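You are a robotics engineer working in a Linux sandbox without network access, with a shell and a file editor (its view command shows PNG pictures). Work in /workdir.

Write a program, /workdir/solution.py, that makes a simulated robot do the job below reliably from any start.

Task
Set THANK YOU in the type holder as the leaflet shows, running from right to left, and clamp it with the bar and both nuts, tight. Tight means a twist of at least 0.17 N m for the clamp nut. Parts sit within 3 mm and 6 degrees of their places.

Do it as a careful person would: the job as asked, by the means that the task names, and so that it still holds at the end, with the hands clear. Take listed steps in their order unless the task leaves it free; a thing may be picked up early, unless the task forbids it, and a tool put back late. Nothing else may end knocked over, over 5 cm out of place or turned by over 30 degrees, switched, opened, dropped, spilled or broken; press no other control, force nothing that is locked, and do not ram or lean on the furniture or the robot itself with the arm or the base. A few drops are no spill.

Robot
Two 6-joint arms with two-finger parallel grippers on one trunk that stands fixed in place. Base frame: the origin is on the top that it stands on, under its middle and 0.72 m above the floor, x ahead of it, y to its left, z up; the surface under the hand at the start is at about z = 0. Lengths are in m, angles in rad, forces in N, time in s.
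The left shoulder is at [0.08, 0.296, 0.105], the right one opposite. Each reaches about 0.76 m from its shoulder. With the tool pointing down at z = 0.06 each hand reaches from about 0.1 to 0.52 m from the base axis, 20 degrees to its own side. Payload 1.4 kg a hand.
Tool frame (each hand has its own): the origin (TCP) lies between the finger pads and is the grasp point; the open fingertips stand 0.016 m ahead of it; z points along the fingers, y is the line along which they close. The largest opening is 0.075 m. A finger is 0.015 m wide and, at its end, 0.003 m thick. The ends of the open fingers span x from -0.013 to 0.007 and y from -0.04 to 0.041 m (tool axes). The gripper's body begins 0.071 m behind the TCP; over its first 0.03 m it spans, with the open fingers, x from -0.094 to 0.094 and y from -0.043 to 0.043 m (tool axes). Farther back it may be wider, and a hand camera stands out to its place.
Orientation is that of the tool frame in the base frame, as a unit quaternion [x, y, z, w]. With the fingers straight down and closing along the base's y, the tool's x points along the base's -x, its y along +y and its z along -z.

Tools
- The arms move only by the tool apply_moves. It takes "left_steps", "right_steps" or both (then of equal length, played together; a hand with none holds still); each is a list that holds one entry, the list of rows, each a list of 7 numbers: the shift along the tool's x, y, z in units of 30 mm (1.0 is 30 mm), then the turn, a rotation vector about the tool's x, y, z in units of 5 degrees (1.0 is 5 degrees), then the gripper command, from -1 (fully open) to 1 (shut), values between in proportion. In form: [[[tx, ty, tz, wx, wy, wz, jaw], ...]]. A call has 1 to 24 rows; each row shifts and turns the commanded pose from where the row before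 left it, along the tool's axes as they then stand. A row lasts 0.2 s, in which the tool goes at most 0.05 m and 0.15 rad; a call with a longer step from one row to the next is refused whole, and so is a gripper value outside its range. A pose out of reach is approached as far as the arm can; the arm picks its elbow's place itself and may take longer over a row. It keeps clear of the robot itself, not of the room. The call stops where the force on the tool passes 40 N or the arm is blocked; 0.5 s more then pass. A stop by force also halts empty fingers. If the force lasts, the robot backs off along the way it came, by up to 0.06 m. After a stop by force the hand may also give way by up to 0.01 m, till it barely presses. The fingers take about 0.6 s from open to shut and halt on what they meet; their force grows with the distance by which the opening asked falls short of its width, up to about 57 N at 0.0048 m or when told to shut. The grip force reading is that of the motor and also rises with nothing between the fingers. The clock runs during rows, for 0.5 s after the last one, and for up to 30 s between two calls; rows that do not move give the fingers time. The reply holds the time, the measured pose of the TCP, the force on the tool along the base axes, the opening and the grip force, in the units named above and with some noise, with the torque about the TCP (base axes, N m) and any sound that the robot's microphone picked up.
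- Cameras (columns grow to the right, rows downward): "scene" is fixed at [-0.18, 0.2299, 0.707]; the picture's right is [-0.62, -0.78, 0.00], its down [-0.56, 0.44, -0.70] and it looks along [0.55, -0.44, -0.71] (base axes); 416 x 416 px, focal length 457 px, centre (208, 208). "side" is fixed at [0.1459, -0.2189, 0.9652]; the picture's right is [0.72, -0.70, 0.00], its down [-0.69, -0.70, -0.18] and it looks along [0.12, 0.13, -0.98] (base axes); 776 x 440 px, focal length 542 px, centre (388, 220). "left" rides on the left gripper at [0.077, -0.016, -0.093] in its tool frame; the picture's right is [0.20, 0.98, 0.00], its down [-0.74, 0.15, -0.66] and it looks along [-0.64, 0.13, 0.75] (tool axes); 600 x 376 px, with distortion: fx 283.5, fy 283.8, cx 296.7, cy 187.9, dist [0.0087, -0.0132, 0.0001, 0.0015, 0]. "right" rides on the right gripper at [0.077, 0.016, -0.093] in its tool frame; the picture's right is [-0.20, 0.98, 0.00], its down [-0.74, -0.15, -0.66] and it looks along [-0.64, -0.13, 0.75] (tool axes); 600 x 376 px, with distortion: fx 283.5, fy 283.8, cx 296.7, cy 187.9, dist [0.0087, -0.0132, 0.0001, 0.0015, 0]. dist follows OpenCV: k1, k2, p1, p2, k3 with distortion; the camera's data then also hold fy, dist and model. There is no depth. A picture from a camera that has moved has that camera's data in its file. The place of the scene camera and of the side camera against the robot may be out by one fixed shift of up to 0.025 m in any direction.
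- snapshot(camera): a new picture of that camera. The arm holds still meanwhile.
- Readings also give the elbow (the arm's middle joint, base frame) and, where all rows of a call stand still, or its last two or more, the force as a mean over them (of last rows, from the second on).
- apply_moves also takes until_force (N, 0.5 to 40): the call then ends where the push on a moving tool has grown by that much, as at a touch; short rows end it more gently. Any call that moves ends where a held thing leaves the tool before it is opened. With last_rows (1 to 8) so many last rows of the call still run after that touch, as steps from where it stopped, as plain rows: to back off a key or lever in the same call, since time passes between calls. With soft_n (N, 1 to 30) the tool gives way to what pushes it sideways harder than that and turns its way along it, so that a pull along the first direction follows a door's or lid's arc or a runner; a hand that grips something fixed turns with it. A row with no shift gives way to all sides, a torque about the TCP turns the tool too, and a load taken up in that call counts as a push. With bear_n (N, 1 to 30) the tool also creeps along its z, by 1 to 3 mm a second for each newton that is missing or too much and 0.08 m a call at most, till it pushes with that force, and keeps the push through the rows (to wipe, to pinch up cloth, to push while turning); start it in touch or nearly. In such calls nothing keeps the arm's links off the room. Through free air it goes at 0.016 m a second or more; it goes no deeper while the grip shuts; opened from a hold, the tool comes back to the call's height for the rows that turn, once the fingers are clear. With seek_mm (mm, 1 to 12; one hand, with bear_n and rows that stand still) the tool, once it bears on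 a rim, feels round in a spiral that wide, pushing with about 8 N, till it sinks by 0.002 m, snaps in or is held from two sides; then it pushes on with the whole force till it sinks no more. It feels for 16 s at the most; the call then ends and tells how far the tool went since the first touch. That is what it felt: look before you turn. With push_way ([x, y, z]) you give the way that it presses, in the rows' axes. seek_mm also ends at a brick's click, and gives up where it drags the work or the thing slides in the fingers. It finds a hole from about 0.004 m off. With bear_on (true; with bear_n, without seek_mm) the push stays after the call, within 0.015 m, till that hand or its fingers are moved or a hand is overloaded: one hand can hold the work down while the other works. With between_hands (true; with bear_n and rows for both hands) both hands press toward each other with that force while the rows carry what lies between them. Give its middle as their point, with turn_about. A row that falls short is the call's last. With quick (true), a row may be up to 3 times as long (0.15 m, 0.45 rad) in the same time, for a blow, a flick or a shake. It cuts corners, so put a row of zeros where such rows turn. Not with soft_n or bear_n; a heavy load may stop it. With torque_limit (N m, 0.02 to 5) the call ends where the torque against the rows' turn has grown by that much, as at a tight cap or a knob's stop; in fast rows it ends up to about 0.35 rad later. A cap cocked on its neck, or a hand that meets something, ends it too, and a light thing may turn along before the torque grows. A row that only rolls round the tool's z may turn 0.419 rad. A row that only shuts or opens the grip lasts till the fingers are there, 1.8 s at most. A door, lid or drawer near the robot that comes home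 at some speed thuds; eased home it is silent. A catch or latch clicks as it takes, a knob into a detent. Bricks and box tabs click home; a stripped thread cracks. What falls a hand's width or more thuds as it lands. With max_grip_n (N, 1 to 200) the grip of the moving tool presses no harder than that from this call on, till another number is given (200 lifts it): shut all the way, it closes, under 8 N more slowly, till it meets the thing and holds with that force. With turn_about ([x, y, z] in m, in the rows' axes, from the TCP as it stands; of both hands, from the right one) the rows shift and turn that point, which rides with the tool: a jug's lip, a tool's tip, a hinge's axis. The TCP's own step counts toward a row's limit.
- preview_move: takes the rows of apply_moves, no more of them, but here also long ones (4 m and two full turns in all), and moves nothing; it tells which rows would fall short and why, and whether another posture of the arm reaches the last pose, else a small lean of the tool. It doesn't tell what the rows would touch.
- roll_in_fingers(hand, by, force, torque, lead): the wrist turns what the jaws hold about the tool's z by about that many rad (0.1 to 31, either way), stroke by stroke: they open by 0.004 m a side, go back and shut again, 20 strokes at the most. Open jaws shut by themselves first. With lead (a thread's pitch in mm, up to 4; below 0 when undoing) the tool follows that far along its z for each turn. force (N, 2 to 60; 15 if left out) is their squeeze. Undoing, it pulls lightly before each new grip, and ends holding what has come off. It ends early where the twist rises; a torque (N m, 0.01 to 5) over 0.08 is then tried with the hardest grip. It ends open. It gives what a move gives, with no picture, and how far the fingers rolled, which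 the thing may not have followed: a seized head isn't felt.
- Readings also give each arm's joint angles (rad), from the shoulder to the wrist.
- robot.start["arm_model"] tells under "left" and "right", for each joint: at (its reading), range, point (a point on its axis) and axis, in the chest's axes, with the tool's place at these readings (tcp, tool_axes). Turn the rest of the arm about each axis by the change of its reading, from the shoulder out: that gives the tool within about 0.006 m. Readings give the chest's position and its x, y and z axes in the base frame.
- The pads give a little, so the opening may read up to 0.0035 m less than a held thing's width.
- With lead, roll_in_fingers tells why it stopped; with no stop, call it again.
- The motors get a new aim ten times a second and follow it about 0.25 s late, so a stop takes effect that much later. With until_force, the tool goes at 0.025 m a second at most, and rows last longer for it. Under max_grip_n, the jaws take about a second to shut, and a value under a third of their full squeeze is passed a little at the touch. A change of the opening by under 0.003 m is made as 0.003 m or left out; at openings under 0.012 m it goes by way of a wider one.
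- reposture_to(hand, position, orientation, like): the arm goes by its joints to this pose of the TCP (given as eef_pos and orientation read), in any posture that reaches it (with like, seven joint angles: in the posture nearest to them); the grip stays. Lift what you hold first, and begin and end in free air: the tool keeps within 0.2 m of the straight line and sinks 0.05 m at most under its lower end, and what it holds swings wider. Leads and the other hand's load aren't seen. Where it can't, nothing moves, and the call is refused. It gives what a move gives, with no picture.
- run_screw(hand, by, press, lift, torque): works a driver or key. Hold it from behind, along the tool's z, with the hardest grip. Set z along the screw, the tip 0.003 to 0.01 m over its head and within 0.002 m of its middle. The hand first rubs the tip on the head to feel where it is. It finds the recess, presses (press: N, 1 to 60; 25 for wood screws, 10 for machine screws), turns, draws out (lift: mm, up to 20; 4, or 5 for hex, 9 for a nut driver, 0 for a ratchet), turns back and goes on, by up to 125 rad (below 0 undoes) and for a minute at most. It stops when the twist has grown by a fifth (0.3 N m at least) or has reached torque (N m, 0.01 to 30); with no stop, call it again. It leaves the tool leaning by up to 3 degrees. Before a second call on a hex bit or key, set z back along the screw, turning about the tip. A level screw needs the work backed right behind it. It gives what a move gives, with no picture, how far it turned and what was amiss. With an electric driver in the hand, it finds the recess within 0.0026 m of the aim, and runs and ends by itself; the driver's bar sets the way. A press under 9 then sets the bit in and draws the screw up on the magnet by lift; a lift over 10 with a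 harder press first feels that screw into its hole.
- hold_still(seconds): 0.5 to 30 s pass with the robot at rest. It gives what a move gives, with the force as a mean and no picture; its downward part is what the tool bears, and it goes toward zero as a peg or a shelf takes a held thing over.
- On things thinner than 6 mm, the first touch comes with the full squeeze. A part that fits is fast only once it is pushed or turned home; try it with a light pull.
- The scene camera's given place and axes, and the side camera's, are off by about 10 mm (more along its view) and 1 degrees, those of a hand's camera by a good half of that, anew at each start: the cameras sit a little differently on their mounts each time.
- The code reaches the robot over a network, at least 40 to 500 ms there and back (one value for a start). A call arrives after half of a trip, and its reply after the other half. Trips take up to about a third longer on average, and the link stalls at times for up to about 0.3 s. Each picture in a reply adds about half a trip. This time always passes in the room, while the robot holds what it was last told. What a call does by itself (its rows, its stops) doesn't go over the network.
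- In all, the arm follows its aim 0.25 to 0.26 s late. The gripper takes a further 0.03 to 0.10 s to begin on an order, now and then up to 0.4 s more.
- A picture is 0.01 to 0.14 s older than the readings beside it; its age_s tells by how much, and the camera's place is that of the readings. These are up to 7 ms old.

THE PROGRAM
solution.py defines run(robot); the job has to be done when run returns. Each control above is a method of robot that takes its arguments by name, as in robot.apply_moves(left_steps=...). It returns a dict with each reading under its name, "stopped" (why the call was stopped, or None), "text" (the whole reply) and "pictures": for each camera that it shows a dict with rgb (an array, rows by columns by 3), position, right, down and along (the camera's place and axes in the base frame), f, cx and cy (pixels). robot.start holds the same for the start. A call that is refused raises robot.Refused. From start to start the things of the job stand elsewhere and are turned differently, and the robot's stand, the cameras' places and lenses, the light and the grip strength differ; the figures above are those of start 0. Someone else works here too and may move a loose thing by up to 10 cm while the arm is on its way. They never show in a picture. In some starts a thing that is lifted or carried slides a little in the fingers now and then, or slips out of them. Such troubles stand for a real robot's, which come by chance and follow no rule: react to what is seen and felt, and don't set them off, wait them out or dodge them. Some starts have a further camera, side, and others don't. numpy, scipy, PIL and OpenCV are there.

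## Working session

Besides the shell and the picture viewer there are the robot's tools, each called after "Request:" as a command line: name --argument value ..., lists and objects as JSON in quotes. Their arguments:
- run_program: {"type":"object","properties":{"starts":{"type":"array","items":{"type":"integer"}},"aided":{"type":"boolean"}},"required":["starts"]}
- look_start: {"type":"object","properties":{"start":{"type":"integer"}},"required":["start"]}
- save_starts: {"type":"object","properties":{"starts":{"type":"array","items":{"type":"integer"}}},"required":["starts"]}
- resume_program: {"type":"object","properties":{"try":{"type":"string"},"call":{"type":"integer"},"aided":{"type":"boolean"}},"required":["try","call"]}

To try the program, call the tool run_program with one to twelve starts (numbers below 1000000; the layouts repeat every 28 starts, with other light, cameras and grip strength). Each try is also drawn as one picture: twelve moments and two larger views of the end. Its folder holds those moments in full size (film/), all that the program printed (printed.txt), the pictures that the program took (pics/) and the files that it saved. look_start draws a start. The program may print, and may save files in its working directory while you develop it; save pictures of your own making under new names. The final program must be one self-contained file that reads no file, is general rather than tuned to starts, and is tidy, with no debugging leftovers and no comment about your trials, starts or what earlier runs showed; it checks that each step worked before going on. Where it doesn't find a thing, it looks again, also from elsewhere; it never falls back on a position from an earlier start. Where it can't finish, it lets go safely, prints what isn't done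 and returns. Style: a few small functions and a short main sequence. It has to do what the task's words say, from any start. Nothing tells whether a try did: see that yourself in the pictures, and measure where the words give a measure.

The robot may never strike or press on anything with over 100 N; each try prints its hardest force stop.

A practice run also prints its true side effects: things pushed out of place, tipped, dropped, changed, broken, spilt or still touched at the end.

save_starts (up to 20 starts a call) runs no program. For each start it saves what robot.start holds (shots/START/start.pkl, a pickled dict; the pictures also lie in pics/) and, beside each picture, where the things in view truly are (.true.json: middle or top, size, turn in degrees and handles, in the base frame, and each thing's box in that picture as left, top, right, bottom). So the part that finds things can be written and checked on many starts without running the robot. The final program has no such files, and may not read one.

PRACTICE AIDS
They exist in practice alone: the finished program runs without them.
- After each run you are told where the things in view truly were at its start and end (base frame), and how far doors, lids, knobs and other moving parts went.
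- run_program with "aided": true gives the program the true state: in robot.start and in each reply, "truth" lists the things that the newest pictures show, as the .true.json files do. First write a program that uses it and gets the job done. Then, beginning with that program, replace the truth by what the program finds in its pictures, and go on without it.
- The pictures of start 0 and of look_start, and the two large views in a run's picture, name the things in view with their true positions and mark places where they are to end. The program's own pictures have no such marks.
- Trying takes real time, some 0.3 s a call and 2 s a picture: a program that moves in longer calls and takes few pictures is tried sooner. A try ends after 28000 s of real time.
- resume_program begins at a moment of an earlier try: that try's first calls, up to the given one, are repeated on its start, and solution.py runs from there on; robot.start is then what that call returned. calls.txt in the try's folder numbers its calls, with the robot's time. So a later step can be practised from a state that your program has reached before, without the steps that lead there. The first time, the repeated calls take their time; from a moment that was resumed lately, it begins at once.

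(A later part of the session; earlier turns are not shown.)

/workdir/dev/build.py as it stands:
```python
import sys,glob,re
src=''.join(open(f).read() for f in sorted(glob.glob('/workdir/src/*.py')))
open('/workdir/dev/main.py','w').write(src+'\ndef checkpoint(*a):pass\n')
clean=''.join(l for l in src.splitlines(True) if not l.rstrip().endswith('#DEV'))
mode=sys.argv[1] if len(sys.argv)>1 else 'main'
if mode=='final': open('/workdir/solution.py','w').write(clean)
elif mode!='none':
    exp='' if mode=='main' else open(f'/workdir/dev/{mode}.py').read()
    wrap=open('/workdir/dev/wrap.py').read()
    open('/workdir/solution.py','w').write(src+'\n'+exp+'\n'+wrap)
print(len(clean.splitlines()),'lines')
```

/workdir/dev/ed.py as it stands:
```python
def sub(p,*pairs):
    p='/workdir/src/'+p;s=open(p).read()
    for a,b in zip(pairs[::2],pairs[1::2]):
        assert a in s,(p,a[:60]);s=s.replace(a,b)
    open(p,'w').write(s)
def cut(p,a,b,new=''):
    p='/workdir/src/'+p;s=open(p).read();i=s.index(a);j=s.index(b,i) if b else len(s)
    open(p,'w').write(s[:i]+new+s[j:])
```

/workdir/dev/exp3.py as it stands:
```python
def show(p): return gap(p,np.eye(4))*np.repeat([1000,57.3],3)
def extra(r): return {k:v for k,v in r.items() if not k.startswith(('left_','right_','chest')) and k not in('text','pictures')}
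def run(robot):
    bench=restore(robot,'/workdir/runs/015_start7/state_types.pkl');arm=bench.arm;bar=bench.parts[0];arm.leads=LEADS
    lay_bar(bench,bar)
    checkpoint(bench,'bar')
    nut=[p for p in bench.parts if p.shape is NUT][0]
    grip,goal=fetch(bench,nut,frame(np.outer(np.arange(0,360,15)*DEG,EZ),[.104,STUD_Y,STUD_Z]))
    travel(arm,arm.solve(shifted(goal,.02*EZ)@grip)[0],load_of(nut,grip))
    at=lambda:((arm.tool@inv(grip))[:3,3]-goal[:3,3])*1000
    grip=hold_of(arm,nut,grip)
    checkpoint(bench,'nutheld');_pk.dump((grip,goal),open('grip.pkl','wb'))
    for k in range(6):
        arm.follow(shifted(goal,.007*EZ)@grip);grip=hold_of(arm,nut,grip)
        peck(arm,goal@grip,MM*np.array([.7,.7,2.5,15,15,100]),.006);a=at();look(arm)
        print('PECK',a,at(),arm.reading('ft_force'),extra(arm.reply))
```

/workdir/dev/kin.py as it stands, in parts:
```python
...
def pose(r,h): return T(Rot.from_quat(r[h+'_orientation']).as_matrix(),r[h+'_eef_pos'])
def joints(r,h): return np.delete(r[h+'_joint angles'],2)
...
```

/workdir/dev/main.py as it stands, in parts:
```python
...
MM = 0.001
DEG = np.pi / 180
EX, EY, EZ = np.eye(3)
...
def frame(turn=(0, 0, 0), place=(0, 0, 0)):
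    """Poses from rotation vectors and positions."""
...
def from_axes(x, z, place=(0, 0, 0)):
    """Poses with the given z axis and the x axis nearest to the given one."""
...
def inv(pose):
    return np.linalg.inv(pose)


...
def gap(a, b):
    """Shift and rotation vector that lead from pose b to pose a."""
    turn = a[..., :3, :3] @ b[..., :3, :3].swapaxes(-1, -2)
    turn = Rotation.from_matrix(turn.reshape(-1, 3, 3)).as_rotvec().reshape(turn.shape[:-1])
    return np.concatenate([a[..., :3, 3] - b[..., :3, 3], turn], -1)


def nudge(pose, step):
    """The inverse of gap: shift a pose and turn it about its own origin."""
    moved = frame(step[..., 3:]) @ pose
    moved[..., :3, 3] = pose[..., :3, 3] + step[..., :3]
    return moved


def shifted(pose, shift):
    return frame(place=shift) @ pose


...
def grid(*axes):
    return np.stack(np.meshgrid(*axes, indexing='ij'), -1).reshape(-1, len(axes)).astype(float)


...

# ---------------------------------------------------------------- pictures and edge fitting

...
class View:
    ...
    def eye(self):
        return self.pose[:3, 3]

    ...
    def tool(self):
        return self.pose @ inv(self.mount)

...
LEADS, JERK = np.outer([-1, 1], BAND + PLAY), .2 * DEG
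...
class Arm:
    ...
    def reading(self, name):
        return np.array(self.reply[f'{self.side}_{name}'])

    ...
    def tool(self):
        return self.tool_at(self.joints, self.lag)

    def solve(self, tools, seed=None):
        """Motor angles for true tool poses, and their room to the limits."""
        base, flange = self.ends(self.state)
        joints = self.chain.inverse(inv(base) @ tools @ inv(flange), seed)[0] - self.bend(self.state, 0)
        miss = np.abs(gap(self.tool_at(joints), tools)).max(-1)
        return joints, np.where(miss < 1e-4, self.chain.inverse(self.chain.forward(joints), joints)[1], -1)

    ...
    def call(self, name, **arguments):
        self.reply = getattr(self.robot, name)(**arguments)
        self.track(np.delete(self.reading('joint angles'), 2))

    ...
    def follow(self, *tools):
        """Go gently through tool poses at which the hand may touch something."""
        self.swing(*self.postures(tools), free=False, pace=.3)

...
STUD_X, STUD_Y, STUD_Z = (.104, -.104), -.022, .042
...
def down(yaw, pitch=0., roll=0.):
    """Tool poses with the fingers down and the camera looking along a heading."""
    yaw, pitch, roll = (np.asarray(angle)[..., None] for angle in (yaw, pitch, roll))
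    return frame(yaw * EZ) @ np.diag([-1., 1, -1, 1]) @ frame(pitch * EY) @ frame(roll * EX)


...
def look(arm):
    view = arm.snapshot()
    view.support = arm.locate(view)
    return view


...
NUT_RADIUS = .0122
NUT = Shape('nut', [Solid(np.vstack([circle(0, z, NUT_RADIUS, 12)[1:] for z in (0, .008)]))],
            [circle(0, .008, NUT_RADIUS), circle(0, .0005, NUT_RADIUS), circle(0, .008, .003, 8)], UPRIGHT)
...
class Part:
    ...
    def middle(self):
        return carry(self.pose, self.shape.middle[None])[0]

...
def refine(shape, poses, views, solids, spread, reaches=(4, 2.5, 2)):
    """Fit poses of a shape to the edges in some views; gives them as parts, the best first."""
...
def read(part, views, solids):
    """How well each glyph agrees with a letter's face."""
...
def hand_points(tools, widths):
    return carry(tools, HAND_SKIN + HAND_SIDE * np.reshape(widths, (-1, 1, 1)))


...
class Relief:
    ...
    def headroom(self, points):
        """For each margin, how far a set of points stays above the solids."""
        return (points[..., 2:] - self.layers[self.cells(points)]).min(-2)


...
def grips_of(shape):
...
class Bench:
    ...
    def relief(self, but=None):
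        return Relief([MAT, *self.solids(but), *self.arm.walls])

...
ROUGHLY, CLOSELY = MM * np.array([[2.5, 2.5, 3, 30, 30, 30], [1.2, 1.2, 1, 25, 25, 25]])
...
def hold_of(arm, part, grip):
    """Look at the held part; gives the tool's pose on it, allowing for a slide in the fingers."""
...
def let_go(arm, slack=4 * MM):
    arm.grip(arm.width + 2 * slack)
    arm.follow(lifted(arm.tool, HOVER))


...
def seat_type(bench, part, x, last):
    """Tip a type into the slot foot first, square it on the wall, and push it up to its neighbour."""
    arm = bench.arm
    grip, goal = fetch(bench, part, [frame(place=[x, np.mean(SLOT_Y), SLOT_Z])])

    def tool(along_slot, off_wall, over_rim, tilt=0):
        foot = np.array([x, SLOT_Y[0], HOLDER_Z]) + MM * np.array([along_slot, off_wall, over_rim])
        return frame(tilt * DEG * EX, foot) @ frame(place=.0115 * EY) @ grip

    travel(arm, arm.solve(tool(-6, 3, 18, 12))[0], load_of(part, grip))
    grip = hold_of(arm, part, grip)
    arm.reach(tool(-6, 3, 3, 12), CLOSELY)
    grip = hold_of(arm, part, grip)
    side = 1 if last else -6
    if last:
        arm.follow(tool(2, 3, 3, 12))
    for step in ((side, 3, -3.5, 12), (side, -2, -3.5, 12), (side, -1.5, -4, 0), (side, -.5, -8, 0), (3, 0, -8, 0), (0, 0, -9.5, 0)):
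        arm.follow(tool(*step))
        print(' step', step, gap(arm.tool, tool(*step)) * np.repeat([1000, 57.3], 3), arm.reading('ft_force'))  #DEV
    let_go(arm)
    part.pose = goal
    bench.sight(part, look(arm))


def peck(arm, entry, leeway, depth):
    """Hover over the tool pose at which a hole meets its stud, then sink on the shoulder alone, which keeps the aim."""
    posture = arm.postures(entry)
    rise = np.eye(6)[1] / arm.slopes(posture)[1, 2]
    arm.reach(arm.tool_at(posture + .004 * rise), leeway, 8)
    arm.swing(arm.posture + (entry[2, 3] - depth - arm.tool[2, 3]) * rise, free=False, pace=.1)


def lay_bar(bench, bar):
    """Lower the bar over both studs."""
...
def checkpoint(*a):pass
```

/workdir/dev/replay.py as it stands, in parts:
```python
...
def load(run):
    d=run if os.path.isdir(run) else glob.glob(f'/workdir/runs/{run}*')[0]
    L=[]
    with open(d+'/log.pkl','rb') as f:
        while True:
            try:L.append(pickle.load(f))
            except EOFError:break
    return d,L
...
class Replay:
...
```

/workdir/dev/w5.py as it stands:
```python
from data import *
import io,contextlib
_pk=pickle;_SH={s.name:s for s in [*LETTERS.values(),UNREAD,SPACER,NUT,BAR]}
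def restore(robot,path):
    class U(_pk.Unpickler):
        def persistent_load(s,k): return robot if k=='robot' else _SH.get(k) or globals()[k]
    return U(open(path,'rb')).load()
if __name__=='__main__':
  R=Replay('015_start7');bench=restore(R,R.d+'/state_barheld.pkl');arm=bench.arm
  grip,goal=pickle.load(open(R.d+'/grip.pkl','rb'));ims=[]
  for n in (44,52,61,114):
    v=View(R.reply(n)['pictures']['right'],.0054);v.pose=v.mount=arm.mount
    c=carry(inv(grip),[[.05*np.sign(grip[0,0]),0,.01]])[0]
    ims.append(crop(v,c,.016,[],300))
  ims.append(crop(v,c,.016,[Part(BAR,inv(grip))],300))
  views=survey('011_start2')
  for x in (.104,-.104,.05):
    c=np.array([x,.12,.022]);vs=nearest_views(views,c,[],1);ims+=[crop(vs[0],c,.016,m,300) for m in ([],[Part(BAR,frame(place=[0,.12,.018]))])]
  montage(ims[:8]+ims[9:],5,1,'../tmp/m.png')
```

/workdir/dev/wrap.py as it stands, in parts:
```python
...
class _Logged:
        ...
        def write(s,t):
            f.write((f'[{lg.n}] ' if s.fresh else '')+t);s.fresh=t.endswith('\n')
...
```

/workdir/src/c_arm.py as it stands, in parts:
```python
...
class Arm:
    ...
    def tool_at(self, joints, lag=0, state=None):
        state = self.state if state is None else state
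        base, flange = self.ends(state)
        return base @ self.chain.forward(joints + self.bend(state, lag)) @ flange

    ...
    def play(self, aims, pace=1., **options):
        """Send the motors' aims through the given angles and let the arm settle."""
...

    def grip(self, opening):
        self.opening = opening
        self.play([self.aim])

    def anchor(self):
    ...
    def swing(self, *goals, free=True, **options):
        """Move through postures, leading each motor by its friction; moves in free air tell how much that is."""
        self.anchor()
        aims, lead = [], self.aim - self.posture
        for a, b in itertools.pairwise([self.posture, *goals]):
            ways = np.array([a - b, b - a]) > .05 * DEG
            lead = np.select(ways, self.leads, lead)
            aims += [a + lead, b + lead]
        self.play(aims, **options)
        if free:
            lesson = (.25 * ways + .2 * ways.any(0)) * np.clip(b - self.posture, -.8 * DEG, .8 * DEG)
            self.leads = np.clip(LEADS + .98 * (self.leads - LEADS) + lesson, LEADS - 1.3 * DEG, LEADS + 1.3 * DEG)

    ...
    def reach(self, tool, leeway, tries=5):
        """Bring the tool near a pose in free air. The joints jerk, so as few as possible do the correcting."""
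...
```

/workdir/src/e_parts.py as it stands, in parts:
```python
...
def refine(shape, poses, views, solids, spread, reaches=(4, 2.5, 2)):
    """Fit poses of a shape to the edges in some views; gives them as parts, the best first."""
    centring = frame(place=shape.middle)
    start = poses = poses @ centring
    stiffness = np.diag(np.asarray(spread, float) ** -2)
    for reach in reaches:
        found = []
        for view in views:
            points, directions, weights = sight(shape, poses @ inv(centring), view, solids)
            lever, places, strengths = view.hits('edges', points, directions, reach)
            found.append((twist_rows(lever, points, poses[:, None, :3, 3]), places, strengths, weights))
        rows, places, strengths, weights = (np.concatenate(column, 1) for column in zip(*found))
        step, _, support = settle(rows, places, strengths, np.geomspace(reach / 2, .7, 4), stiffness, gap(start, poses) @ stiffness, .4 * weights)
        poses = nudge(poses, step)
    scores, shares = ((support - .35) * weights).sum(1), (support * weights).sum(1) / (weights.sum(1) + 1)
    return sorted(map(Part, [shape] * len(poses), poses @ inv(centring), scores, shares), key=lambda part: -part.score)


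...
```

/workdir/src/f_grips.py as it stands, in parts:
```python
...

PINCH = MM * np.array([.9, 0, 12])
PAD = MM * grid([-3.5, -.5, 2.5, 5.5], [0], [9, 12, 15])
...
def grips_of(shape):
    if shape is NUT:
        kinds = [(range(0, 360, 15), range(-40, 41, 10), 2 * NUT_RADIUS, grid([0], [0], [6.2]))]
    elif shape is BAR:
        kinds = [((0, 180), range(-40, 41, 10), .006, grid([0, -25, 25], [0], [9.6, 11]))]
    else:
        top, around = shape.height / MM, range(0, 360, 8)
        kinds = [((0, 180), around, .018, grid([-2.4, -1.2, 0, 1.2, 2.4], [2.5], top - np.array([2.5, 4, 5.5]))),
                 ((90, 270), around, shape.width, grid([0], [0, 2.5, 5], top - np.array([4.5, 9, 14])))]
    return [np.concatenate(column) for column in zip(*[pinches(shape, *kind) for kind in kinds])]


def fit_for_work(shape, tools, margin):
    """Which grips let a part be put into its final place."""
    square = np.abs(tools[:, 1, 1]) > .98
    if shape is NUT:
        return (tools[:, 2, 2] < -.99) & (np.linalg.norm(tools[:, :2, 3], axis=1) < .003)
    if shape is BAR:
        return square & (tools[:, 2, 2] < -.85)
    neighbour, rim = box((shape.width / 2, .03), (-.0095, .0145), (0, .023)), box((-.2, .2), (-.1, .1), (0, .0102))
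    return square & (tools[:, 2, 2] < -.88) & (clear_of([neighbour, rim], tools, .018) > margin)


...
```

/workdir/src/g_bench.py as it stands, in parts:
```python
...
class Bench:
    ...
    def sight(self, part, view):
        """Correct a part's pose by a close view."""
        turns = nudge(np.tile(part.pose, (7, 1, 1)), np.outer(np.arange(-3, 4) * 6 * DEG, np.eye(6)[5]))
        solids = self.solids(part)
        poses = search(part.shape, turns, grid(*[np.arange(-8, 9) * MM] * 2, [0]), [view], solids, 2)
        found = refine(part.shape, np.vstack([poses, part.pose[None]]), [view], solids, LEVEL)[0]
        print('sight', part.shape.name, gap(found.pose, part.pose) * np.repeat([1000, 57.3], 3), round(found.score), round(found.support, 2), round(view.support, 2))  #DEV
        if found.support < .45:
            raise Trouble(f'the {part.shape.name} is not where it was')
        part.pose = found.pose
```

```bash
cd /workdir && cat runs/020_start7/out.txt | sed 's/^\[[0-9]*\]//' | cut -c1-200 | awk '/miss/{m=$0;n++;next} {if(n)print n,m;n=0;print}'
```

```text
 fetch bar cost 0.6677040649934218 0.0 tool z [ 0.  0. -1.] [-0.9  0.  21.6]
 sight bar [ 0.15  0.1  -0.15  0.52  0.04  0.04] 69 0.71 0.63
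1    miss [ 0.08 -0.74 -0.49 -0.24  0.39 -0.12]
 sight bar [-0.1  -0.03 -0.05  0.49  0.04  0.11] 66 0.69 0.65
5    miss [ 0.94 -0.05 -0.61 -0.28  0.09  0.17]
 hold bar [-0.48 -0.13  0.04  0.22 -0.14  0.03] 55 56 0.77 0.0054
 hold bar [-0.07 -0.03  0.02  0.29 -0.11 -0.09] 58 58 0.79 0.0054
8    miss [ 0.12 -0.94  0.58  0.28 -0.11 -0.17]
 holes [ 0.29  0.29  4.9   0.29 -0.84  4.59]
 sight bar [-0.23  0.06 -0.2   0.53  0.27 -0.03] 67 0.78 0.65
 CHECKPOINT bar call 32 t 857.3
 fetch nut cost inf 7.854866763793394 tool z [ 0.65 -0.   -0.76] [-7.02  0.   15.97]
Traceback (most recent call last):
  File "solution.py", line 1381, in run
    try: _run(lg)
         ~~~~^^^^
  File "solution.py", line 1344, in run
    grip,goal=fetch(bench,nut,frame(np.outer(np.arange(0,360,15)*DEG,EZ),[.104,STUD_Y,STUD_Z]))
              ~~~~~^^^^^^^^^^^^^^^^^^^^^^^^^^^^^^^^^^^^^^^^^^^^^^^^^^^^^^^^^^^^^^^^^^^^^^^^^^^^
  File "solution.py", line 1250, in fetch
    raise Trouble(f'there is no way to grip the {shape.name}')
<run_path>.Trouble: there is no way to grip the nut
```

```bash
cd /workdir/dev && cat > w6.py <<'E'
from w5 import *
R=Replay('020_start7');bench=restore(R,R.d+'/state_bar.pkl');arm=bench.arm
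nut=[p for p in bench.parts if p.shape is NUT][0];print(nut.pose,[ (p.shape.name,p.middle.round(3)) for p in bench.parts if p.middle[1]>.03])
T,W,C=grips_of(NUT);rel=bench.relief(nut);h=rel.headroom(hand_points(nut.pose@T,W+.01));print(np.sort(h[:,0])[::-12]*1000)
print(np.sort(arm.solve(nut.pose@T)[1])[::-12],arm.walls[0].corners)
E
python3 w6.py
```

```text
[[ 1.    0.02 -0.01 -0.18]
 [-0.02  1.   -0.01  0.18]
 [ 0.01  0.01  1.    0.  ]
 [ 0.    0.    0.    1.  ]] [('nut', array([-0.18,  0.18,  0.  ])), ('nut', array([0.12, 0.15, 0.01]))]
[   1.38   -1.25   -4.68   -5.73   -6.2    -6.64   -7.25   -7.42   -7.93   -8.03   -8.42  -12.86  -19.89  -35.07  -52.3   -76.07  -99.41 -128.34]
[ 1.26  0.72  0.42  0.19  0.08 -0.2  -0.52 -1.   -1.   -1.   -1.   -1.   -1.   -1.   -1.   -1.   -1.   -1.  ] [[-0.19  0.21  0.  ]
 [-0.19  0.4   0.27]
 [-0.19  0.42  0.  ]
 [ 0.24  0.21  0.  ]
 [ 0.24  0.4   0.27]
 [ 0.24  0.42  0.  ]]
```

```bash
cd /workdir/dev && python3 - <<'E'
from ed import *
sub('f_grips.py',"grid([0], [0], [6.2])","grid([0], [0], [6.1, 7, 7.8])")
sub('f_grips.py',"(np.linalg.norm(tools[:, :2, 3], axis=1) < .003)","(np.linalg.norm(tools[:, :2, 3], axis=1) < .003) & (tools[:, 2, 3] < .021 - margin)")
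s=open('exp3.py').read()
s=s.replace("015_start7/state_types","020_start7/state_bar").replace(";arm.leads=LEADS","").replace("    lay_bar(bench,bar)\n    checkpoint(bench,'bar')\n","").replace("is NUT][0]","is NUT][1]")
open('exp3.py','w').write(s)
E
python3 build.py exp3; tail -1 ../runs/020_start7/calls.txt
```

```text
1327 lines
513 857.5 s snapshot
```

Request:
resume_program --try "020_start7" --call 513

```text
start 7: the program ran to its end; ended at 870 s after 4 calls; force stops 0; side effects: none; picture: runs/021_start7/film.png
truly, at the start (base frame, m): type holder middle [0.311, -0.113, 0.025], turned -45.0 degrees; blank spacer middle [0.101, -0.121, 0.01], turned -80.0 degrees; letter t type middle [0.512, -0.29, 0.02], turned 174.0 degrees; letter h type middle [0.203, 0.019, 0.02], turned -45.0 degrees; letter a type middle [0.401, -0.263, 0.02], turned -45.0 degrees; letter n type middle [0.451, -0.151, 0.02], turned -25.0 degrees; letter k type middle [0.168, 0.055, 0.02], turned -45.0 degrees; blank spacer middle [0.21, 0.097, 0.018], turned -45.0 degrees; letter y type middle [0.461, -0.322, 0.02], turned 92.0 degrees; letter o type middle [0.161, -0.023, 0.02], turned -45.0 degrees; letter u type middle [0.265, 0.048, 0.02], turned 44.0 degrees; blank spacer middle [0.433, -0.214, 0.018], turned 15.0 degrees; clamp bar middle [0.396, -0.028, 0.024], turned -45.0 degrees; clamp nut middle [0.312, 0.148, 0.004], turned -36.0 degrees; clamp nut middle [0.503, -0.087, 0.012], turned -99.0 degrees; foil type project board middle [0.343, -0.081, 0.009], turned -45.0 degrees
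truly, at the end (base frame, m): type holder middle [0.311, -0.113, 0.025], turned -45.0 degrees; blank spacer middle [0.3, -0.105, 0.03], turned -45.0 degrees; letter t type middle [0.35, -0.156, 0.032], turned -45.0 degrees; letter h type middle [0.341, -0.146, 0.032], turned -45.0 degrees; letter a type middle [0.33, -0.135, 0.032], turned -45.0 degrees; letter n type middle [0.319, -0.124, 0.032], turned -45.0 degrees; letter k type middle [0.309, -0.114, 0.032], turned -45.0 degrees; blank spacer middle [0.262, -0.067, 0.03], turned -44.0 degrees; letter y type middle [0.292, -0.097, 0.032], turned -45.0 degrees; letter o type middle [0.281, -0.087, 0.032], turned -45.0 degrees; letter u type middle [0.27, -0.076, 0.032], turned -45.0 degrees; blank spacer middle [0.358, -0.164, 0.03], turned -45.0 degrees; clamp bar middle [0.296, -0.129, 0.036], turned -45.0 degrees; clamp nut middle [0.312, 0.148, 0.004], turned -36.0 degrees; clamp nut middle [0.503, -0.087, 0.012], turned -99.0 degrees; foil type project board middle [0.343, -0.081, 0.009], turned -45.0 degrees
STUD_Z]))
              ~~~~~^^^^^^^^^^^^^^^^^^^^^^^^^^^^^^^^^^^^^^^^^^^^^^^^^^^^^^^^^^^^^^^^^^^^^^^^^^^^
  File "solution.py", line 1251, in fetch
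    grip = grasp(bench, part, tools[best], widths[best])
  File "solution.py", line 1192, in grasp
    arm.reach(lifted(part.pose @ grip, .012), ROUGHLY)
    ~~~~~~~~~^^^^^^^^^^^^^^^^^^^^^^^^^^^^^^^^^^^^^^^^^
  File "solution.py", line 551, in reach
    self.swing(self.postures(tool))
               ~~~~~~~~~~~~~^^^^^^
  File "solution.py", line 538, in postures
    raise Trouble('a pose is out of reach')
<run_path>.Trouble: a pose is out of reach
real 10 cpu 3 | <run_path>.Trouble: a pose is out of reach
```

```bash
cd /workdir && cat > dev/o.sh <<'E'
#!/bin/bash
# o.sh RUN : compact out.txt
cat /workdir/runs/$1*/out.txt | cut -c1-${2:-200} | awk '/  miss/{m=$0;n++;next} {if(n)print n,m;n=0;print}'
E
chmod +x dev/o.sh; dev/o.sh 021
```

```text
[0] fetch nut cost 2.082910757885938 0.0 tool z [-0.    0.03 -1.  ] [ 0.64 -0.64 19.  ]
[4] sight nut [ -0.19   0.14   0.16  -0.13  -0.14 -18.1 ] 23 0.75 0.64
Traceback (most recent call last):
  File "solution.py", line 1379, in run
    try: _run(lg)
         ~~~~^^^^
  File "solution.py", line 1342, in run
    grip,goal=fetch(bench,nut,frame(np.outer(np.arange(0,360,15)*DEG,EZ),[.104,STUD_Y,STUD_Z]))
              ~~~~~^^^^^^^^^^^^^^^^^^^^^^^^^^^^^^^^^^^^^^^^^^^^^^^^^^^^^^^^^^^^^^^^^^^^^^^^^^^^
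  File "solution.py", line 1251, in fetch
    grip = grasp(bench, part, tools[best], widths[best])
  File "solution.py", line 1192, in grasp
    arm.reach(lifted(part.pose @ grip, .012), ROUGHLY)
    ~~~~~~~~~^^^^^^^^^^^^^^^^^^^^^^^^^^^^^^^^^^^^^^^^^
  File "solution.py", line 551, in reach
    self.swing(self.postures(tool))
               ~~~~~~~~~~~~~^^^^^^
  File "solution.py", line 538, in postures
    raise Trouble('a pose is out of reach')
<run_path>.Trouble: a pose is out of reach
```

```bash
cd /workdir/dev && python3 - <<'E'
from ed import *
sub('e_parts.py',"        poses = nudge(poses, step)\n","        poses = nudge(poses, step)\n    if shape is NUT:\n        poses = from_axes(start[:, :3, 0], poses[:, :3, 2], poses[:, :3, 3])\n")
sub('g_bench.py',"np.arange(-3, 4) * 6 * DEG, np.eye(6)[5]))","np.arange(-3, 4) * 6 * DEG * (part.shape is not NUT), np.eye(6)[5]))")
sub('f_grips.py',"PINCH = MM * np.array([.9, 0, 12])","PINCH = .012 * EZ","grid([-2.4, -1.2, 0, 1.2, 2.4], [2.5]","grid([-3.3, -2, -.8, .8, 2, 3.3], [2.5]")
E
python3 build.py exp3
```

```text
1329 lines
```

Request:
resume_program --try "020_start7" --call 513

```text
start 7: the program ran to its end; ended at 947 s after 56 calls; force stops 0; side effects: type nut1 is still touched; picture: runs/022_start7/film.png
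truly, at the start (base frame, m): type holder middle [0.311, -0.113, 0.025], turned -45.0 degrees; blank spacer middle [0.101, -0.121, 0.01], turned -80.0 degrees; letter t type middle [0.512, -0.29, 0.02], turned 174.0 degrees; letter h type middle [0.203, 0.019, 0.02], turned -45.0 degrees; letter a type middle [0.401, -0.263, 0.02], turned -45.0 degrees; letter n type middle [0.451, -0.151, 0.02], turned -25.0 degrees; letter k type middle [0.168, 0.055, 0.02], turned -45.0 degrees; blank spacer middle [0.21, 0.097, 0.018], turned -45.0 degrees; letter y type middle [0.461, -0.322, 0.02], turned 92.0 degrees; letter o type middle [0.161, -0.023, 0.02], turned -45.0 degrees; letter u type middle [0.265, 0.048, 0.02], turned 44.0 degrees; blank spacer middle [0.433, -0.214, 0.018], turned 15.0 degrees; clamp bar middle [0.396, -0.028, 0.024], turned -45.0 degrees; clamp nut middle [0.312, 0.148, 0.004], turned -36.0 degrees; clamp nut middle [0.503, -0.087, 0.012], turned -99.0 degrees; foil type project board middle [0.343, -0.081, 0.009], turned -45.0 degrees
truly, at the end (base frame, m): type holder middle [0.311, -0.114, 0.025], turned -45.0 degrees; blank spacer middle [0.3, -0.106, 0.03], turned -45.0 degrees; letter t type middle [0.35, -0.156, 0.032], turned -45.0 degrees; letter h type middle [0.34, -0.146, 0.032], turned -45.0 degrees; letter a type middle [0.329, -0.135, 0.032], turned -45.0 degrees; letter n type middle [0.319, -0.124, 0.032], turned -45.0 degrees; letter k type middle [0.308, -0.114, 0.032], turned -45.0 degrees; blank spacer middle [0.261, -0.067, 0.03], turned -45.0 degrees; letter y type middle [0.292, -0.097, 0.032], turned -45.0 degrees; letter o type middle [0.281, -0.087, 0.032], turned -45.0 degrees; letter u type middle [0.27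, -0.076, 0.032], turned -45.0 degrees; blank spacer middle [0.358, -0.164, 0.03], turned -45.0 degrees; clamp bar middle [0.295, -0.129, 0.036], turned -45.0 degrees; clamp nut middle [0.312, 0.148, 0.004], turned -36.0 degrees; clamp nut middle [0.369, -0.203, 0.044], turned -70.0 degrees; foil type project board middle [0.343, -0.081, 0.009], turned -45.0 degrees
real 108 cpu 6 | [56] PECK [ 0.22  0.42 -1.83] [ 0.23  0.18 -2.01] [-5.5 -1.   2.8] {'stopped': None, 'time_s': 947.1, "right joints allow a turn about the tool's z of": [0.698, -3.491]}
```

```bash
cd /workdir && dev/o.sh 022
```

```text
[0] fetch nut cost 2.1028965254860323 0.0 tool z [-0.    0.03 -1.  ] [ 0.  0. 19.]
[4] sight nut [-0.31 -0.    0.1  -0.2  -0.08 -0.  ] 23 0.76 0.63
1 [5]   miss [ 0.36 -1.22  0.43 -0.19  0.12 -0.08]
[6] sight nut [ 0.17  0.12  0.16 -0.05 -0.05 -0.  ] 21 0.72 0.6
2 [8]   miss [-0.31  0.71  0.19  0.33  0.02  0.14]
[11] hold nut [-0.18  0.42  0.23  0.07  0.48  0.  ] 16 19 0.71 0.0224
[14] hold nut [-0.26 -0.11  0.55  0.58  4.4  -0.07] 10 13 0.65 0.0224
[14] CHECKPOINT nutheld call 14 t 884.2
[16] hold nut [-0.02  0.14 -0.    0.36  0.09 -0.03] 13 13 0.65 0.0224
2 [18]   miss [-0.17 -0.49 -0.04 -0.09  0.39  0.8 ]
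[20] PECK [-0.09 -0.45 -2.23] [ 0.03  0.21 -1.78] [-3.7  0.3  4.5] {'stopped': None, 'time_s': 893.2, "right joints allow a turn about the tool's z of": [0.698, -3.491]}
[22] hold nut [-0.02  0.03  0.04 -0.01 -0.5  -0.01] 14 14 0.67 0.0224
2 [24]   miss [ 0.33  0.17 -0.04  0.17  0.01 -1.44]
[26] PECK [-0.07 -0.27 -2.29] [-0.    0.29 -1.81] [-3.  -0.5  4.4] {'stopped': None, 'time_s': 902.1, "right joints allow a turn about the tool's z of": [0.698, -3.491]}
[28] hold nut [-0.02 -0.09  0.03 -0.11 -0.14  0.  ] 15 15 0.68 0.0224
2 [30]   miss [0.57 0.23 0.12 0.27 0.15 0.82]
[32] PECK [-0.26  0.38 -1.96] [-0.02  0.22 -1.86] [-4.  -0.8  4.5] {'stopped': None, 'time_s': 911.0, "right joints allow a turn about the tool's z of": [0.698, -3.491]}
[34] hold nut [ 0.01 -0.03  0.02 -0.13 -0.25  0.  ] 14 15 0.68 0.0224
1 [35]   miss [ 0.2  -0.26  0.34 -0.03  0.02 -0.04]
[37] PECK [-0.42  0.11 -2.04] [-0.2   0.16 -1.85] [-1.7 -0.9  4.1] {'stopped': None, 'time_s': 918.1, "right joints allow a turn about the tool's z of": [0.698, -3.491]}
[39] hold nut [-0.11 -0.04  0.07 -0.16 -0.17  0.01] 14 15 0.67 0.0224
2 [41]   miss [-0.34  0.02  0.43  0.22  0.07  1.18]
[43] PECK [-0.64 -0.35 -2.43] [-0.17  0.05 -1.76] [-1.8 -0.8  4.3] {'stopped': None, 'time_s': 927.0, "right joints allow a turn about the tool's z of": [0.698, -3.491]}
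[45] hold nut [-0.04  0.05  0.06 -0.05  0.1   0.  ] 17 18 0.75 0.0224
8 [53]   miss [ 0.54 -0.2  -0.31  0.89  0.02  1.94]
[56] PECK [ 0.22  0.42 -1.83] [ 0.23  0.18 -2.01] [-5.5 -1.   2.8] {'stopped': None, 'time_s': 947.1, "right joints allow a turn about the tool's z of": [0.698, -3.491]}
```

```bash
cd /workdir
cat > dev/exp3.py <<'E'
def show(p): return gap(p,np.eye(4))*np.repeat([1000,57.3],3)
def extra(r): return {k:v for k,v in r.items() if not k.startswith(('left_','right_','chest')) and k not in('text','pictures')}
def run(robot):
    bench=restore(robot,'/workdir/runs/022_start7/state_nutheld.pkl');arm=bench.arm
    nut=[p for p in bench.parts if p.shape is NUT][1]
    grip,goal=_pk.load(open('/workdir/runs/022_start7/grip.pkl','rb'))
    at=lambda:gap(arm.tool@inv(grip),goal)*np.repeat([1000,57.3],3)
    arm.follow(shifted(goal,.007*EZ)@grip);grip=hold_of(arm,nut,grip)
    peck(arm,goal@grip,MM*np.array([.7,.7,2.5,15,15,100]),.005);print('PECK',at(),arm.joints/DEG)
    for by in (3,10,31,31):
        arm.call('roll_in_fingers',hand='right',by=by,lead=1,torque=.25)
        print('ROLL',by,at(),arm.joints/DEG,extra(arm.reply),arm.width,arm.reading('ft_force'),arm.reading('wrist_torque'))
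        v=look(arm);print('  seen',at())
        p=refine(NUT,frame(place=[[.104,STUD_Y,z] for z in np.arange(.034,.041,.001)]),[v],[],[.001,.001,.002,.03,.03,.1])[0];print('  nut',show(p.pose),p.support)
E
python3 dev/build.py exp3
```

```text
1329 lines
```

Request:
resume_program --try "022_start7" --call 527

```text
start 7: the program ran to its end; ended at 981 s after 20 calls; force stops 0; side effects: none; picture: runs/023_start7/film.png
truly, at the start (base frame, m): type holder middle [0.311, -0.113, 0.025], turned -45.0 degrees; blank spacer middle [0.101, -0.121, 0.01], turned -80.0 degrees; letter t type middle [0.512, -0.29, 0.02], turned 174.0 degrees; letter h type middle [0.203, 0.019, 0.02], turned -45.0 degrees; letter a type middle [0.401, -0.263, 0.02], turned -45.0 degrees; letter n type middle [0.451, -0.151, 0.02], turned -25.0 degrees; letter k type middle [0.168, 0.055, 0.02], turned -45.0 degrees; blank spacer middle [0.21, 0.097, 0.018], turned -45.0 degrees; letter y type middle [0.461, -0.322, 0.02], turned 92.0 degrees; letter o type middle [0.161, -0.023, 0.02], turned -45.0 degrees; letter u type middle [0.265, 0.048, 0.02], turned 44.0 degrees; blank spacer middle [0.433, -0.214, 0.018], turned 15.0 degrees; clamp bar middle [0.396, -0.028, 0.024], turned -45.0 degrees; clamp nut middle [0.312, 0.148, 0.004], turned -36.0 degrees; clamp nut middle [0.503, -0.087, 0.012], turned -99.0 degrees; foil type project board middle [0.343, -0.081, 0.009], turned -45.0 degrees
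truly, at the end (base frame, m): type holder middle [0.312, -0.113, 0.025], turned -45.0 degrees; blank spacer middle [0.3, -0.105, 0.03], turned -45.0 degrees; letter t type middle [0.351, -0.155, 0.032], turned -45.0 degrees; letter h type middle [0.341, -0.145, 0.032], turned -45.0 degrees; letter a type middle [0.33, -0.135, 0.032], turned -45.0 degrees; letter n type middle [0.319, -0.124, 0.032], turned -45.0 degrees; letter k type middle [0.309, -0.114, 0.032], turned -45.0 degrees; blank spacer middle [0.262, -0.067, 0.03], turned -45.0 degrees; letter y type middle [0.292, -0.097, 0.032], turned -45.0 degrees; letter o type middle [0.281, -0.087, 0.032], turned -45.0 degrees; letter u type middle [0.27, -0.076, 0.032], turned -45.0 degrees; blank spacer middle [0.359, -0.164, 0.03], turned -45.0 degrees; clamp bar middle [0.296, -0.128, 0.036], turned -45.0 degrees; clamp nut middle [0.312, 0.148, 0.004], turned -36.0 degrees; clamp nut middle [0.37, -0.202, 0.044], turned -62.0 degrees; foil type project board middle [0.343, -0.081, 0.009], turned -45.0 degrees
real 93 cpu 1 | [20]   nut [104.11 -20.72  40.61  -0.02  -0.35   0.  ] 0.7503947328382496
```

```bash
cd /workdir && dev/o.sh 023 600
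```

```text
[2] hold nut [-0.01  0.1  -0.01  0.38  0.02 -0.03] 13 14 0.65 0.0224
8 [10]   miss [-0.3  -0.1   0.65  0.3   0.83 -0.7 ]
[12] PECK [-0.47 -0.02 -2.45 -0.07  1.07 -0.97] [ 12.38  14.73 102.79  61.71  93.11  71.51]
[13] ROLL 3 [ 17.28 -17.71 -14.37  -0.35  -2.45 -48.73] [ 10.89  10.08 110.98  61.08  97.17 117.91] {'stopped': 'the grip shut on nothing', 'time_s': 973.3, 'fingers rolled': 0.035, 'strokes': 2} 0.0 [ 0.7 -0.2  0.6] [-0.07 -0.07 -0.08]
[14]   seen [ 19.32 -18.26 -13.58  -0.19  -2.66 -49.  ]
[14]   nut [104.18 -20.78  40.46   0.19  -0.25  -0.  ] 0.7636427644732363
[15] ROLL 10 [ 19.28 -18.19 -13.53  -0.17  -2.66 -48.98] [ 10.89  10.08 110.98  61.08  97.17 117.91] {'stopped': 'the jaws are shut, and hold nothing', 'time_s': 975.9, 'fingers rolled': 0.0, 'strokes': 0} 0.0 [-0.6  0.3  1.4] [-0.02 -0.04 -0.08]
[16]   seen [ 19.35 -18.31 -13.56  -0.18  -2.69 -48.99]
[16]   nut [104.16 -20.84  40.47  -0.08  -0.16   0.  ] 0.7656672472909286
[17] ROLL 31 [ 19.31 -18.23 -13.52  -0.16  -2.69 -48.97] [ 10.89  10.08 110.98  61.08  97.17 117.91] {'stopped': 'the jaws are shut, and hold nothing', 'time_s': 978.4, 'fingers rolled': 0.0, 'strokes': 0} 0.0 [ 0.4 -0.3  0.9] [-0.08 -0.01 -0.07]
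[18]   seen [ 19.34 -18.32 -13.57  -0.18  -2.71 -48.99]
[18]   nut [104.16 -20.83  40.44  -0.    -0.28   0.  ] 0.7630850807737196
[19] ROLL 31 [ 19.31 -18.25 -13.52  -0.16  -2.71 -48.97] [ 10.89  10.08 110.98  61.08  97.17 117.91] {'stopped': 'the jaws are shut, and hold nothing', 'time_s': 981.0, 'fingers rolled': 0.0, 'strokes': 0} 0.0 [ 0.4 -0.7  0.6] [-0.04 -0.02 -0.05]
[20]   seen [ 19.35 -18.34 -13.58  -0.17  -2.72 -48.98]
[20]   nut [104.11 -20.72  40.61  -0.02  -0.35   0.  ] 0.7503947328382496
```

```bash
cd /workdir/dev
python3 - <<'E'
from ed import *
sub('c_arm.py',"""            lead = np.select(ways, self.leads, lead)
            aims += [a + lead, b + lead]
""","""            lead, before = np.select(ways, self.leads, lead), lead
            aims += [a + lead, b + lead][int(np.all(lead == before)):]
""","""    def grip(self, opening):
        self.opening = opening
        self.play([self.aim])
""","""    def grip(self, opening, force=200):
        self.opening = opening
        self.play([self.aim], max_grip_n=force)
""")
E
cat > exp3.py <<'E'
def show(p): return gap(p,np.eye(4))*np.repeat([1000,57.3],3)
def run(robot):
    bench=restore(robot,'/workdir/runs/022_start7/state_nutheld.pkl');arm=bench.arm
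    nut=[p for p in bench.parts if p.shape is NUT][1]
    grip,goal=_pk.load(open('/workdir/runs/022_start7/grip.pkl','rb'))
    arm.follow(shifted(goal,.007*EZ)@grip);grip=hold_of(arm,nut,grip)
    peck(arm,goal@grip,MM*np.array([.7,.7,2.5,25,25,100]),.005)
    z=.0403;wide=2*NUT_RADIUS+.009
    arm.grip(wide)
    yaws=np.arange(360,0,-15)*DEG
    q,room=arm.solve(shifted(down(yaws),[.104,STUD_Y,.056]));yaws=yaws[room>.15][np.argsort(q[room>.15,5])];print(yaws/DEG)
    def ring(ys,z0,z1):
        T=down(ys);T[:,:3,3]=[.104,STUD_Y,0];T[:,2,3]=np.linspace(z0,z1,len(ys))+.018;return arm.solve(T)[0]
    seated=0
    for k in range(18):
        back=ring(yaws[::-1],z+.001,z+.001);arm.swing(*back[back[:,5]<arm.joints[5]-.05] if k or 1 else back)
        v=look(arm);p=refine(NUT,frame(place=[[.104,STUD_Y,h] for h in np.arange(.034,.041,.001)]),[v],[],[.0003,.0003,.002,.01,.01,.1])[0];z=p.pose[2,3]
        arm.reach(arm.tool_at(ring(yaws[:1],z,z)[0]),CLOSELY)
        arm.grip(0,10);w=arm.width,arm.reading('grip_force')
        fw=ring(yaws,z-.0005,z-.001);arm.swing(*fw[1:],free=False)
        tq=arm.reading('wrist_torque')[2]
        print(k,'nut',p.pose[:3,3]*1000,round(p.support,2),w,'torque',tq,'lag',(arm.aim-arm.joints)[5]/DEG,'miss',gap(arm.tool,arm.tool_at(fw[-1]))[:3]*1000,arm.reading('ft_force'),[k for k in arm.reply if 'sound' in k or 'heard' in k])
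        arm.grip(wide)
        seated+=abs(tq)>.16
        if seated>1:break
    back=ring(yaws[::-1],z+.001,z+.001)[:5];arm.swing(*back[1:]);arm.reach(arm.tool_at(ring(yaws[-5:-4],z,z)[0]),CLOSELY);arm.grip(0)
    for k in range(12):
        arm.play([arm.aim+1.*DEG*np.eye(6)[5]]);tq=arm.reading('wrist_torque')[2]
        print('tight',tq,arm.joints[5]/DEG,(arm.aim-arm.joints)[5]/DEG)
        if abs(tq)>.4:break
    let_go(arm);look(arm)
E
python3 build.py exp3
```

```text
1329 lines
```

Request:
resume_program --try "022_start7" --call 527

```text
start 7: the program ran to its end; ended at 1337 s after 170 calls; force stops 0; side effects: type nut1 is still touched; picture: runs/024_start7/film.png
truly, at the start (base frame, m): type holder middle [0.311, -0.113, 0.025], turned -45.0 degrees; blank spacer middle [0.101, -0.121, 0.01], turned -80.0 degrees; letter t type middle [0.512, -0.29, 0.02], turned 174.0 degrees; letter h type middle [0.203, 0.019, 0.02], turned -45.0 degrees; letter a type middle [0.401, -0.263, 0.02], turned -45.0 degrees; letter n type middle [0.451, -0.151, 0.02], turned -25.0 degrees; letter k type middle [0.168, 0.055, 0.02], turned -45.0 degrees; blank spacer middle [0.21, 0.097, 0.018], turned -45.0 degrees; letter y type middle [0.461, -0.322, 0.02], turned 92.0 degrees; letter o type middle [0.161, -0.023, 0.02], turned -45.0 degrees; letter u type middle [0.265, 0.048, 0.02], turned 44.0 degrees; blank spacer middle [0.433, -0.214, 0.018], turned 15.0 degrees; clamp bar middle [0.396, -0.028, 0.024], turned -45.0 degrees; clamp nut middle [0.312, 0.148, 0.004], turned -36.0 degrees; clamp nut middle [0.503, -0.087, 0.012], turned -99.0 degrees; foil type project board middle [0.343, -0.081, 0.009], turned -45.0 degrees
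truly, at the end (base frame, m): type holder middle [0.312, -0.113, 0.025], turned -45.0 degrees; blank spacer middle [0.3, -0.105, 0.03], turned -45.0 degrees; letter t type middle [0.351, -0.156, 0.032], turned -45.0 degrees; letter h type middle [0.341, -0.146, 0.032], turned -45.0 degrees; letter a type middle [0.33, -0.135, 0.032], turned -45.0 degrees; letter n type middle [0.319, -0.124, 0.032], turned -45.0 degrees; letter k type middle [0.309, -0.114, 0.032], turned -45.0 degrees; blank spacer middle [0.262, -0.067, 0.03], turned -45.0 degrees; letter y type middle [0.292, -0.097, 0.032], turned -45.0 degrees; letter o type middle [0.281, -0.087, 0.032], turned -45.0 degrees; letter u type middle [0.271, -0.076, 0.032], turned -45.0 degrees; blank spacer middle [0.359, -0.164, 0.03], turned -45.0 degrees; clamp bar middle [0.296, -0.128, 0.036], turned -45.0 degrees; clamp nut middle [0.312, 0.148, 0.004], turned -36.0 degrees; clamp nut middle [0.37, -0.202, 0.038], turned -76.0 degrees; foil type project board middle [0.343, -0.081, 0.009], turned -45.0 degrees
Traceback (most recent call last):
  File "solution.py", line 1398, in run
    try: _run(lg)
         ~~~~^^^^
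  File "solution.py", line 1358, in run
    fw=ring(yaws,z-.0005,z-.001);arm.swing(*fw[1:],free=False)
                                 ~~~~~~~~~^^^^^^^^^^^^^^^^^^^^
  File "solution.py", line 530, in swing
    self.play(aims, **options)
    ~~~~~~~~~^^^^^^^^^^^^^^^^^
  File "solution.py", line 501, in play
    raise Trouble(cut)
<run_path>.Trouble: stopped in row 7 (right hand): the held thing left the tool; the commanded pose is now the measured one
real 593 cpu 4 | <run_path>.Trouble: stopped in row 7 (right hand): the held thing left the tool; the commanded pose is now the measured one
```

```bash
cd /workdir && dev/o.sh 024 250 | grep -v '  miss'
```

```text
[2] hold nut [-0.05  0.13  0.01  0.34  0.05 -0.03] 13 13 0.65 0.0224
[5] [165. 150. 135. 120. 105.  90.  75.  60.  45.  30.  15. 360. 345. 330. 315.]
[12] 0 nut [104.13 -22.1   39.77] 0.68 (0.023, array(13.6)) torque 0.09 lag 0.979066641164595 miss [-1.86  0.41  0.15] [ 5.4 -0.7  0.6] []
[20] 1 nut [104.05 -21.95  38.94] 0.7 (0.0232, array(11.9)) torque 0.13 lag 1.1821673969436657 miss [-1.    0.4  -0.63] [6.4 0.5 1.1] []
[28] 2 nut [104.14 -22.06  38.67] 0.72 (0.023, array(12.7)) torque 0.06 lag 0.7493416907595387 miss [-2.35  1.11  0.39] [ 5.  -0.7  0.5] []
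[37] 3 nut [104.05 -22.04  37.89] 0.67 (0.0232, array(12.1)) torque 0.09 lag 1.0552384427657273 miss [-1.1   0.43 -0.21] [5.7 1.7 1.4] []
[45] 4 nut [104.1  -21.98  37.23] 0.62 (0.023, array(13.9)) torque 0.11 lag 1.0577669599889759 miss [-1.84  0.9   0.51] [ 6.4 -1.1  0.9] []
[53] 5 nut [104.04 -22.04  36.85] 0.68 (0.023, array(13.7)) torque 0.14 lag 0.7153895249228844 miss [-0.03 -0.24 -0.25] [6.2 2.4 2. ] []
[63] 6 nut [104.3  -21.92  36.45] 0.65 (0.0232, array(12.3)) torque 0.1 lag 0.7795368484226172 miss [-0.08 -0.36 -0.44] [5.8 1.3 1.1] []
[71] 7 nut [104.16 -21.99  35.66] 0.67 (0.023, array(13.9)) torque 0.12 lag 0.6490364497989184 miss [-1.24  0.66 -0.2 ] [ 4.9 -0.7  1.4] []
[79] 8 nut [104.03 -21.98  35.09] 0.61 (0.023, array(13.5)) torque 0.1 lag 0.9359571273957801 miss [ 0.03 -0.3   0.43] [5.2 0.8 1.2] []
[87] 9 nut [104.13 -22.1   34.85] 0.66 (0.0232, array(11.9)) torque 0.06 lag 0.4428956574575038 miss [-1.53  0.52  0.27] [ 5.2 -1.6  0. ] []
[96] 10 nut [104.03 -22.11  33.82] 0.66 (0.023, array(9.5)) torque 0.15 lag 0.8188299187047852 miss [-2.79  2.14  1.22] [5.7 0.  1.7] []
[104] 11 nut [104.04 -22.02  33.71] 0.64 (0.023, array(14.4)) torque 0.14 lag 0.8983692558348201 miss [-3.06  2.36  0.44] [ 5.6 -0.4  0.4] []
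[112] 12 nut [104.06 -22.17  34.11] 0.68 (0.023, array(10.3)) torque 0.2 lag 1.3389473793219737 miss [-0.8   0.69  0.12] [5.4 0.9 0.5] []
[125] 13 nut [104.19 -22.02  33.87] 0.64 (0.023, array(13.9)) torque 0.16 lag 0.7743723516802926 miss [-2.82  2.48  1.93] [ 6.1 -0.3  1.1] []
[136] 14 nut [104.09 -22.09  33.9 ] 0.67 (0.023, array(13.8)) torque 0.16 lag 0.9650338073626811 miss [-1.73  0.64  0.83] [6.2 1.9 1.9] []
[148] 15 nut [104.05 -22.07  33.81] 0.66 (0.023, array(10.9)) torque 0.15 lag 0.9089691952642786 miss [-2.46  1.54  1.15] [ 6.  -0.3  0.9] []
[158] 16 nut [104.03 -22.05  33.81] 0.65 (0.023, array(13.6)) torque 0.16 lag 0.7319498285767344 miss [-3.27  2.13  1.07] [ 6.  -0.3  0.9] []
Traceback (most recent call last):
  File "solution.py", line 1398, in run
    try: _run(lg)
         ~~~~^^^^
  File "solution.py", line 1358, in run
    fw=ring(yaws,z-.0005,z-.001);arm.swing(*fw[1:],free=False)
                                 ~~~~~~~~~^^^^^^^^^^^^^^^^^^^^
  File "solution.py", line 530, in swing
    self.play(aims, **options)
    ~~~~~~~~~^^^^^^^^^^^^^^^^^
  File "solution.py", line 501, in play
    raise Trouble(cut)
<run_path>.Trouble: stopped in row 7 (right hand): the held thing left the tool; the commanded pose is now the measured one
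```

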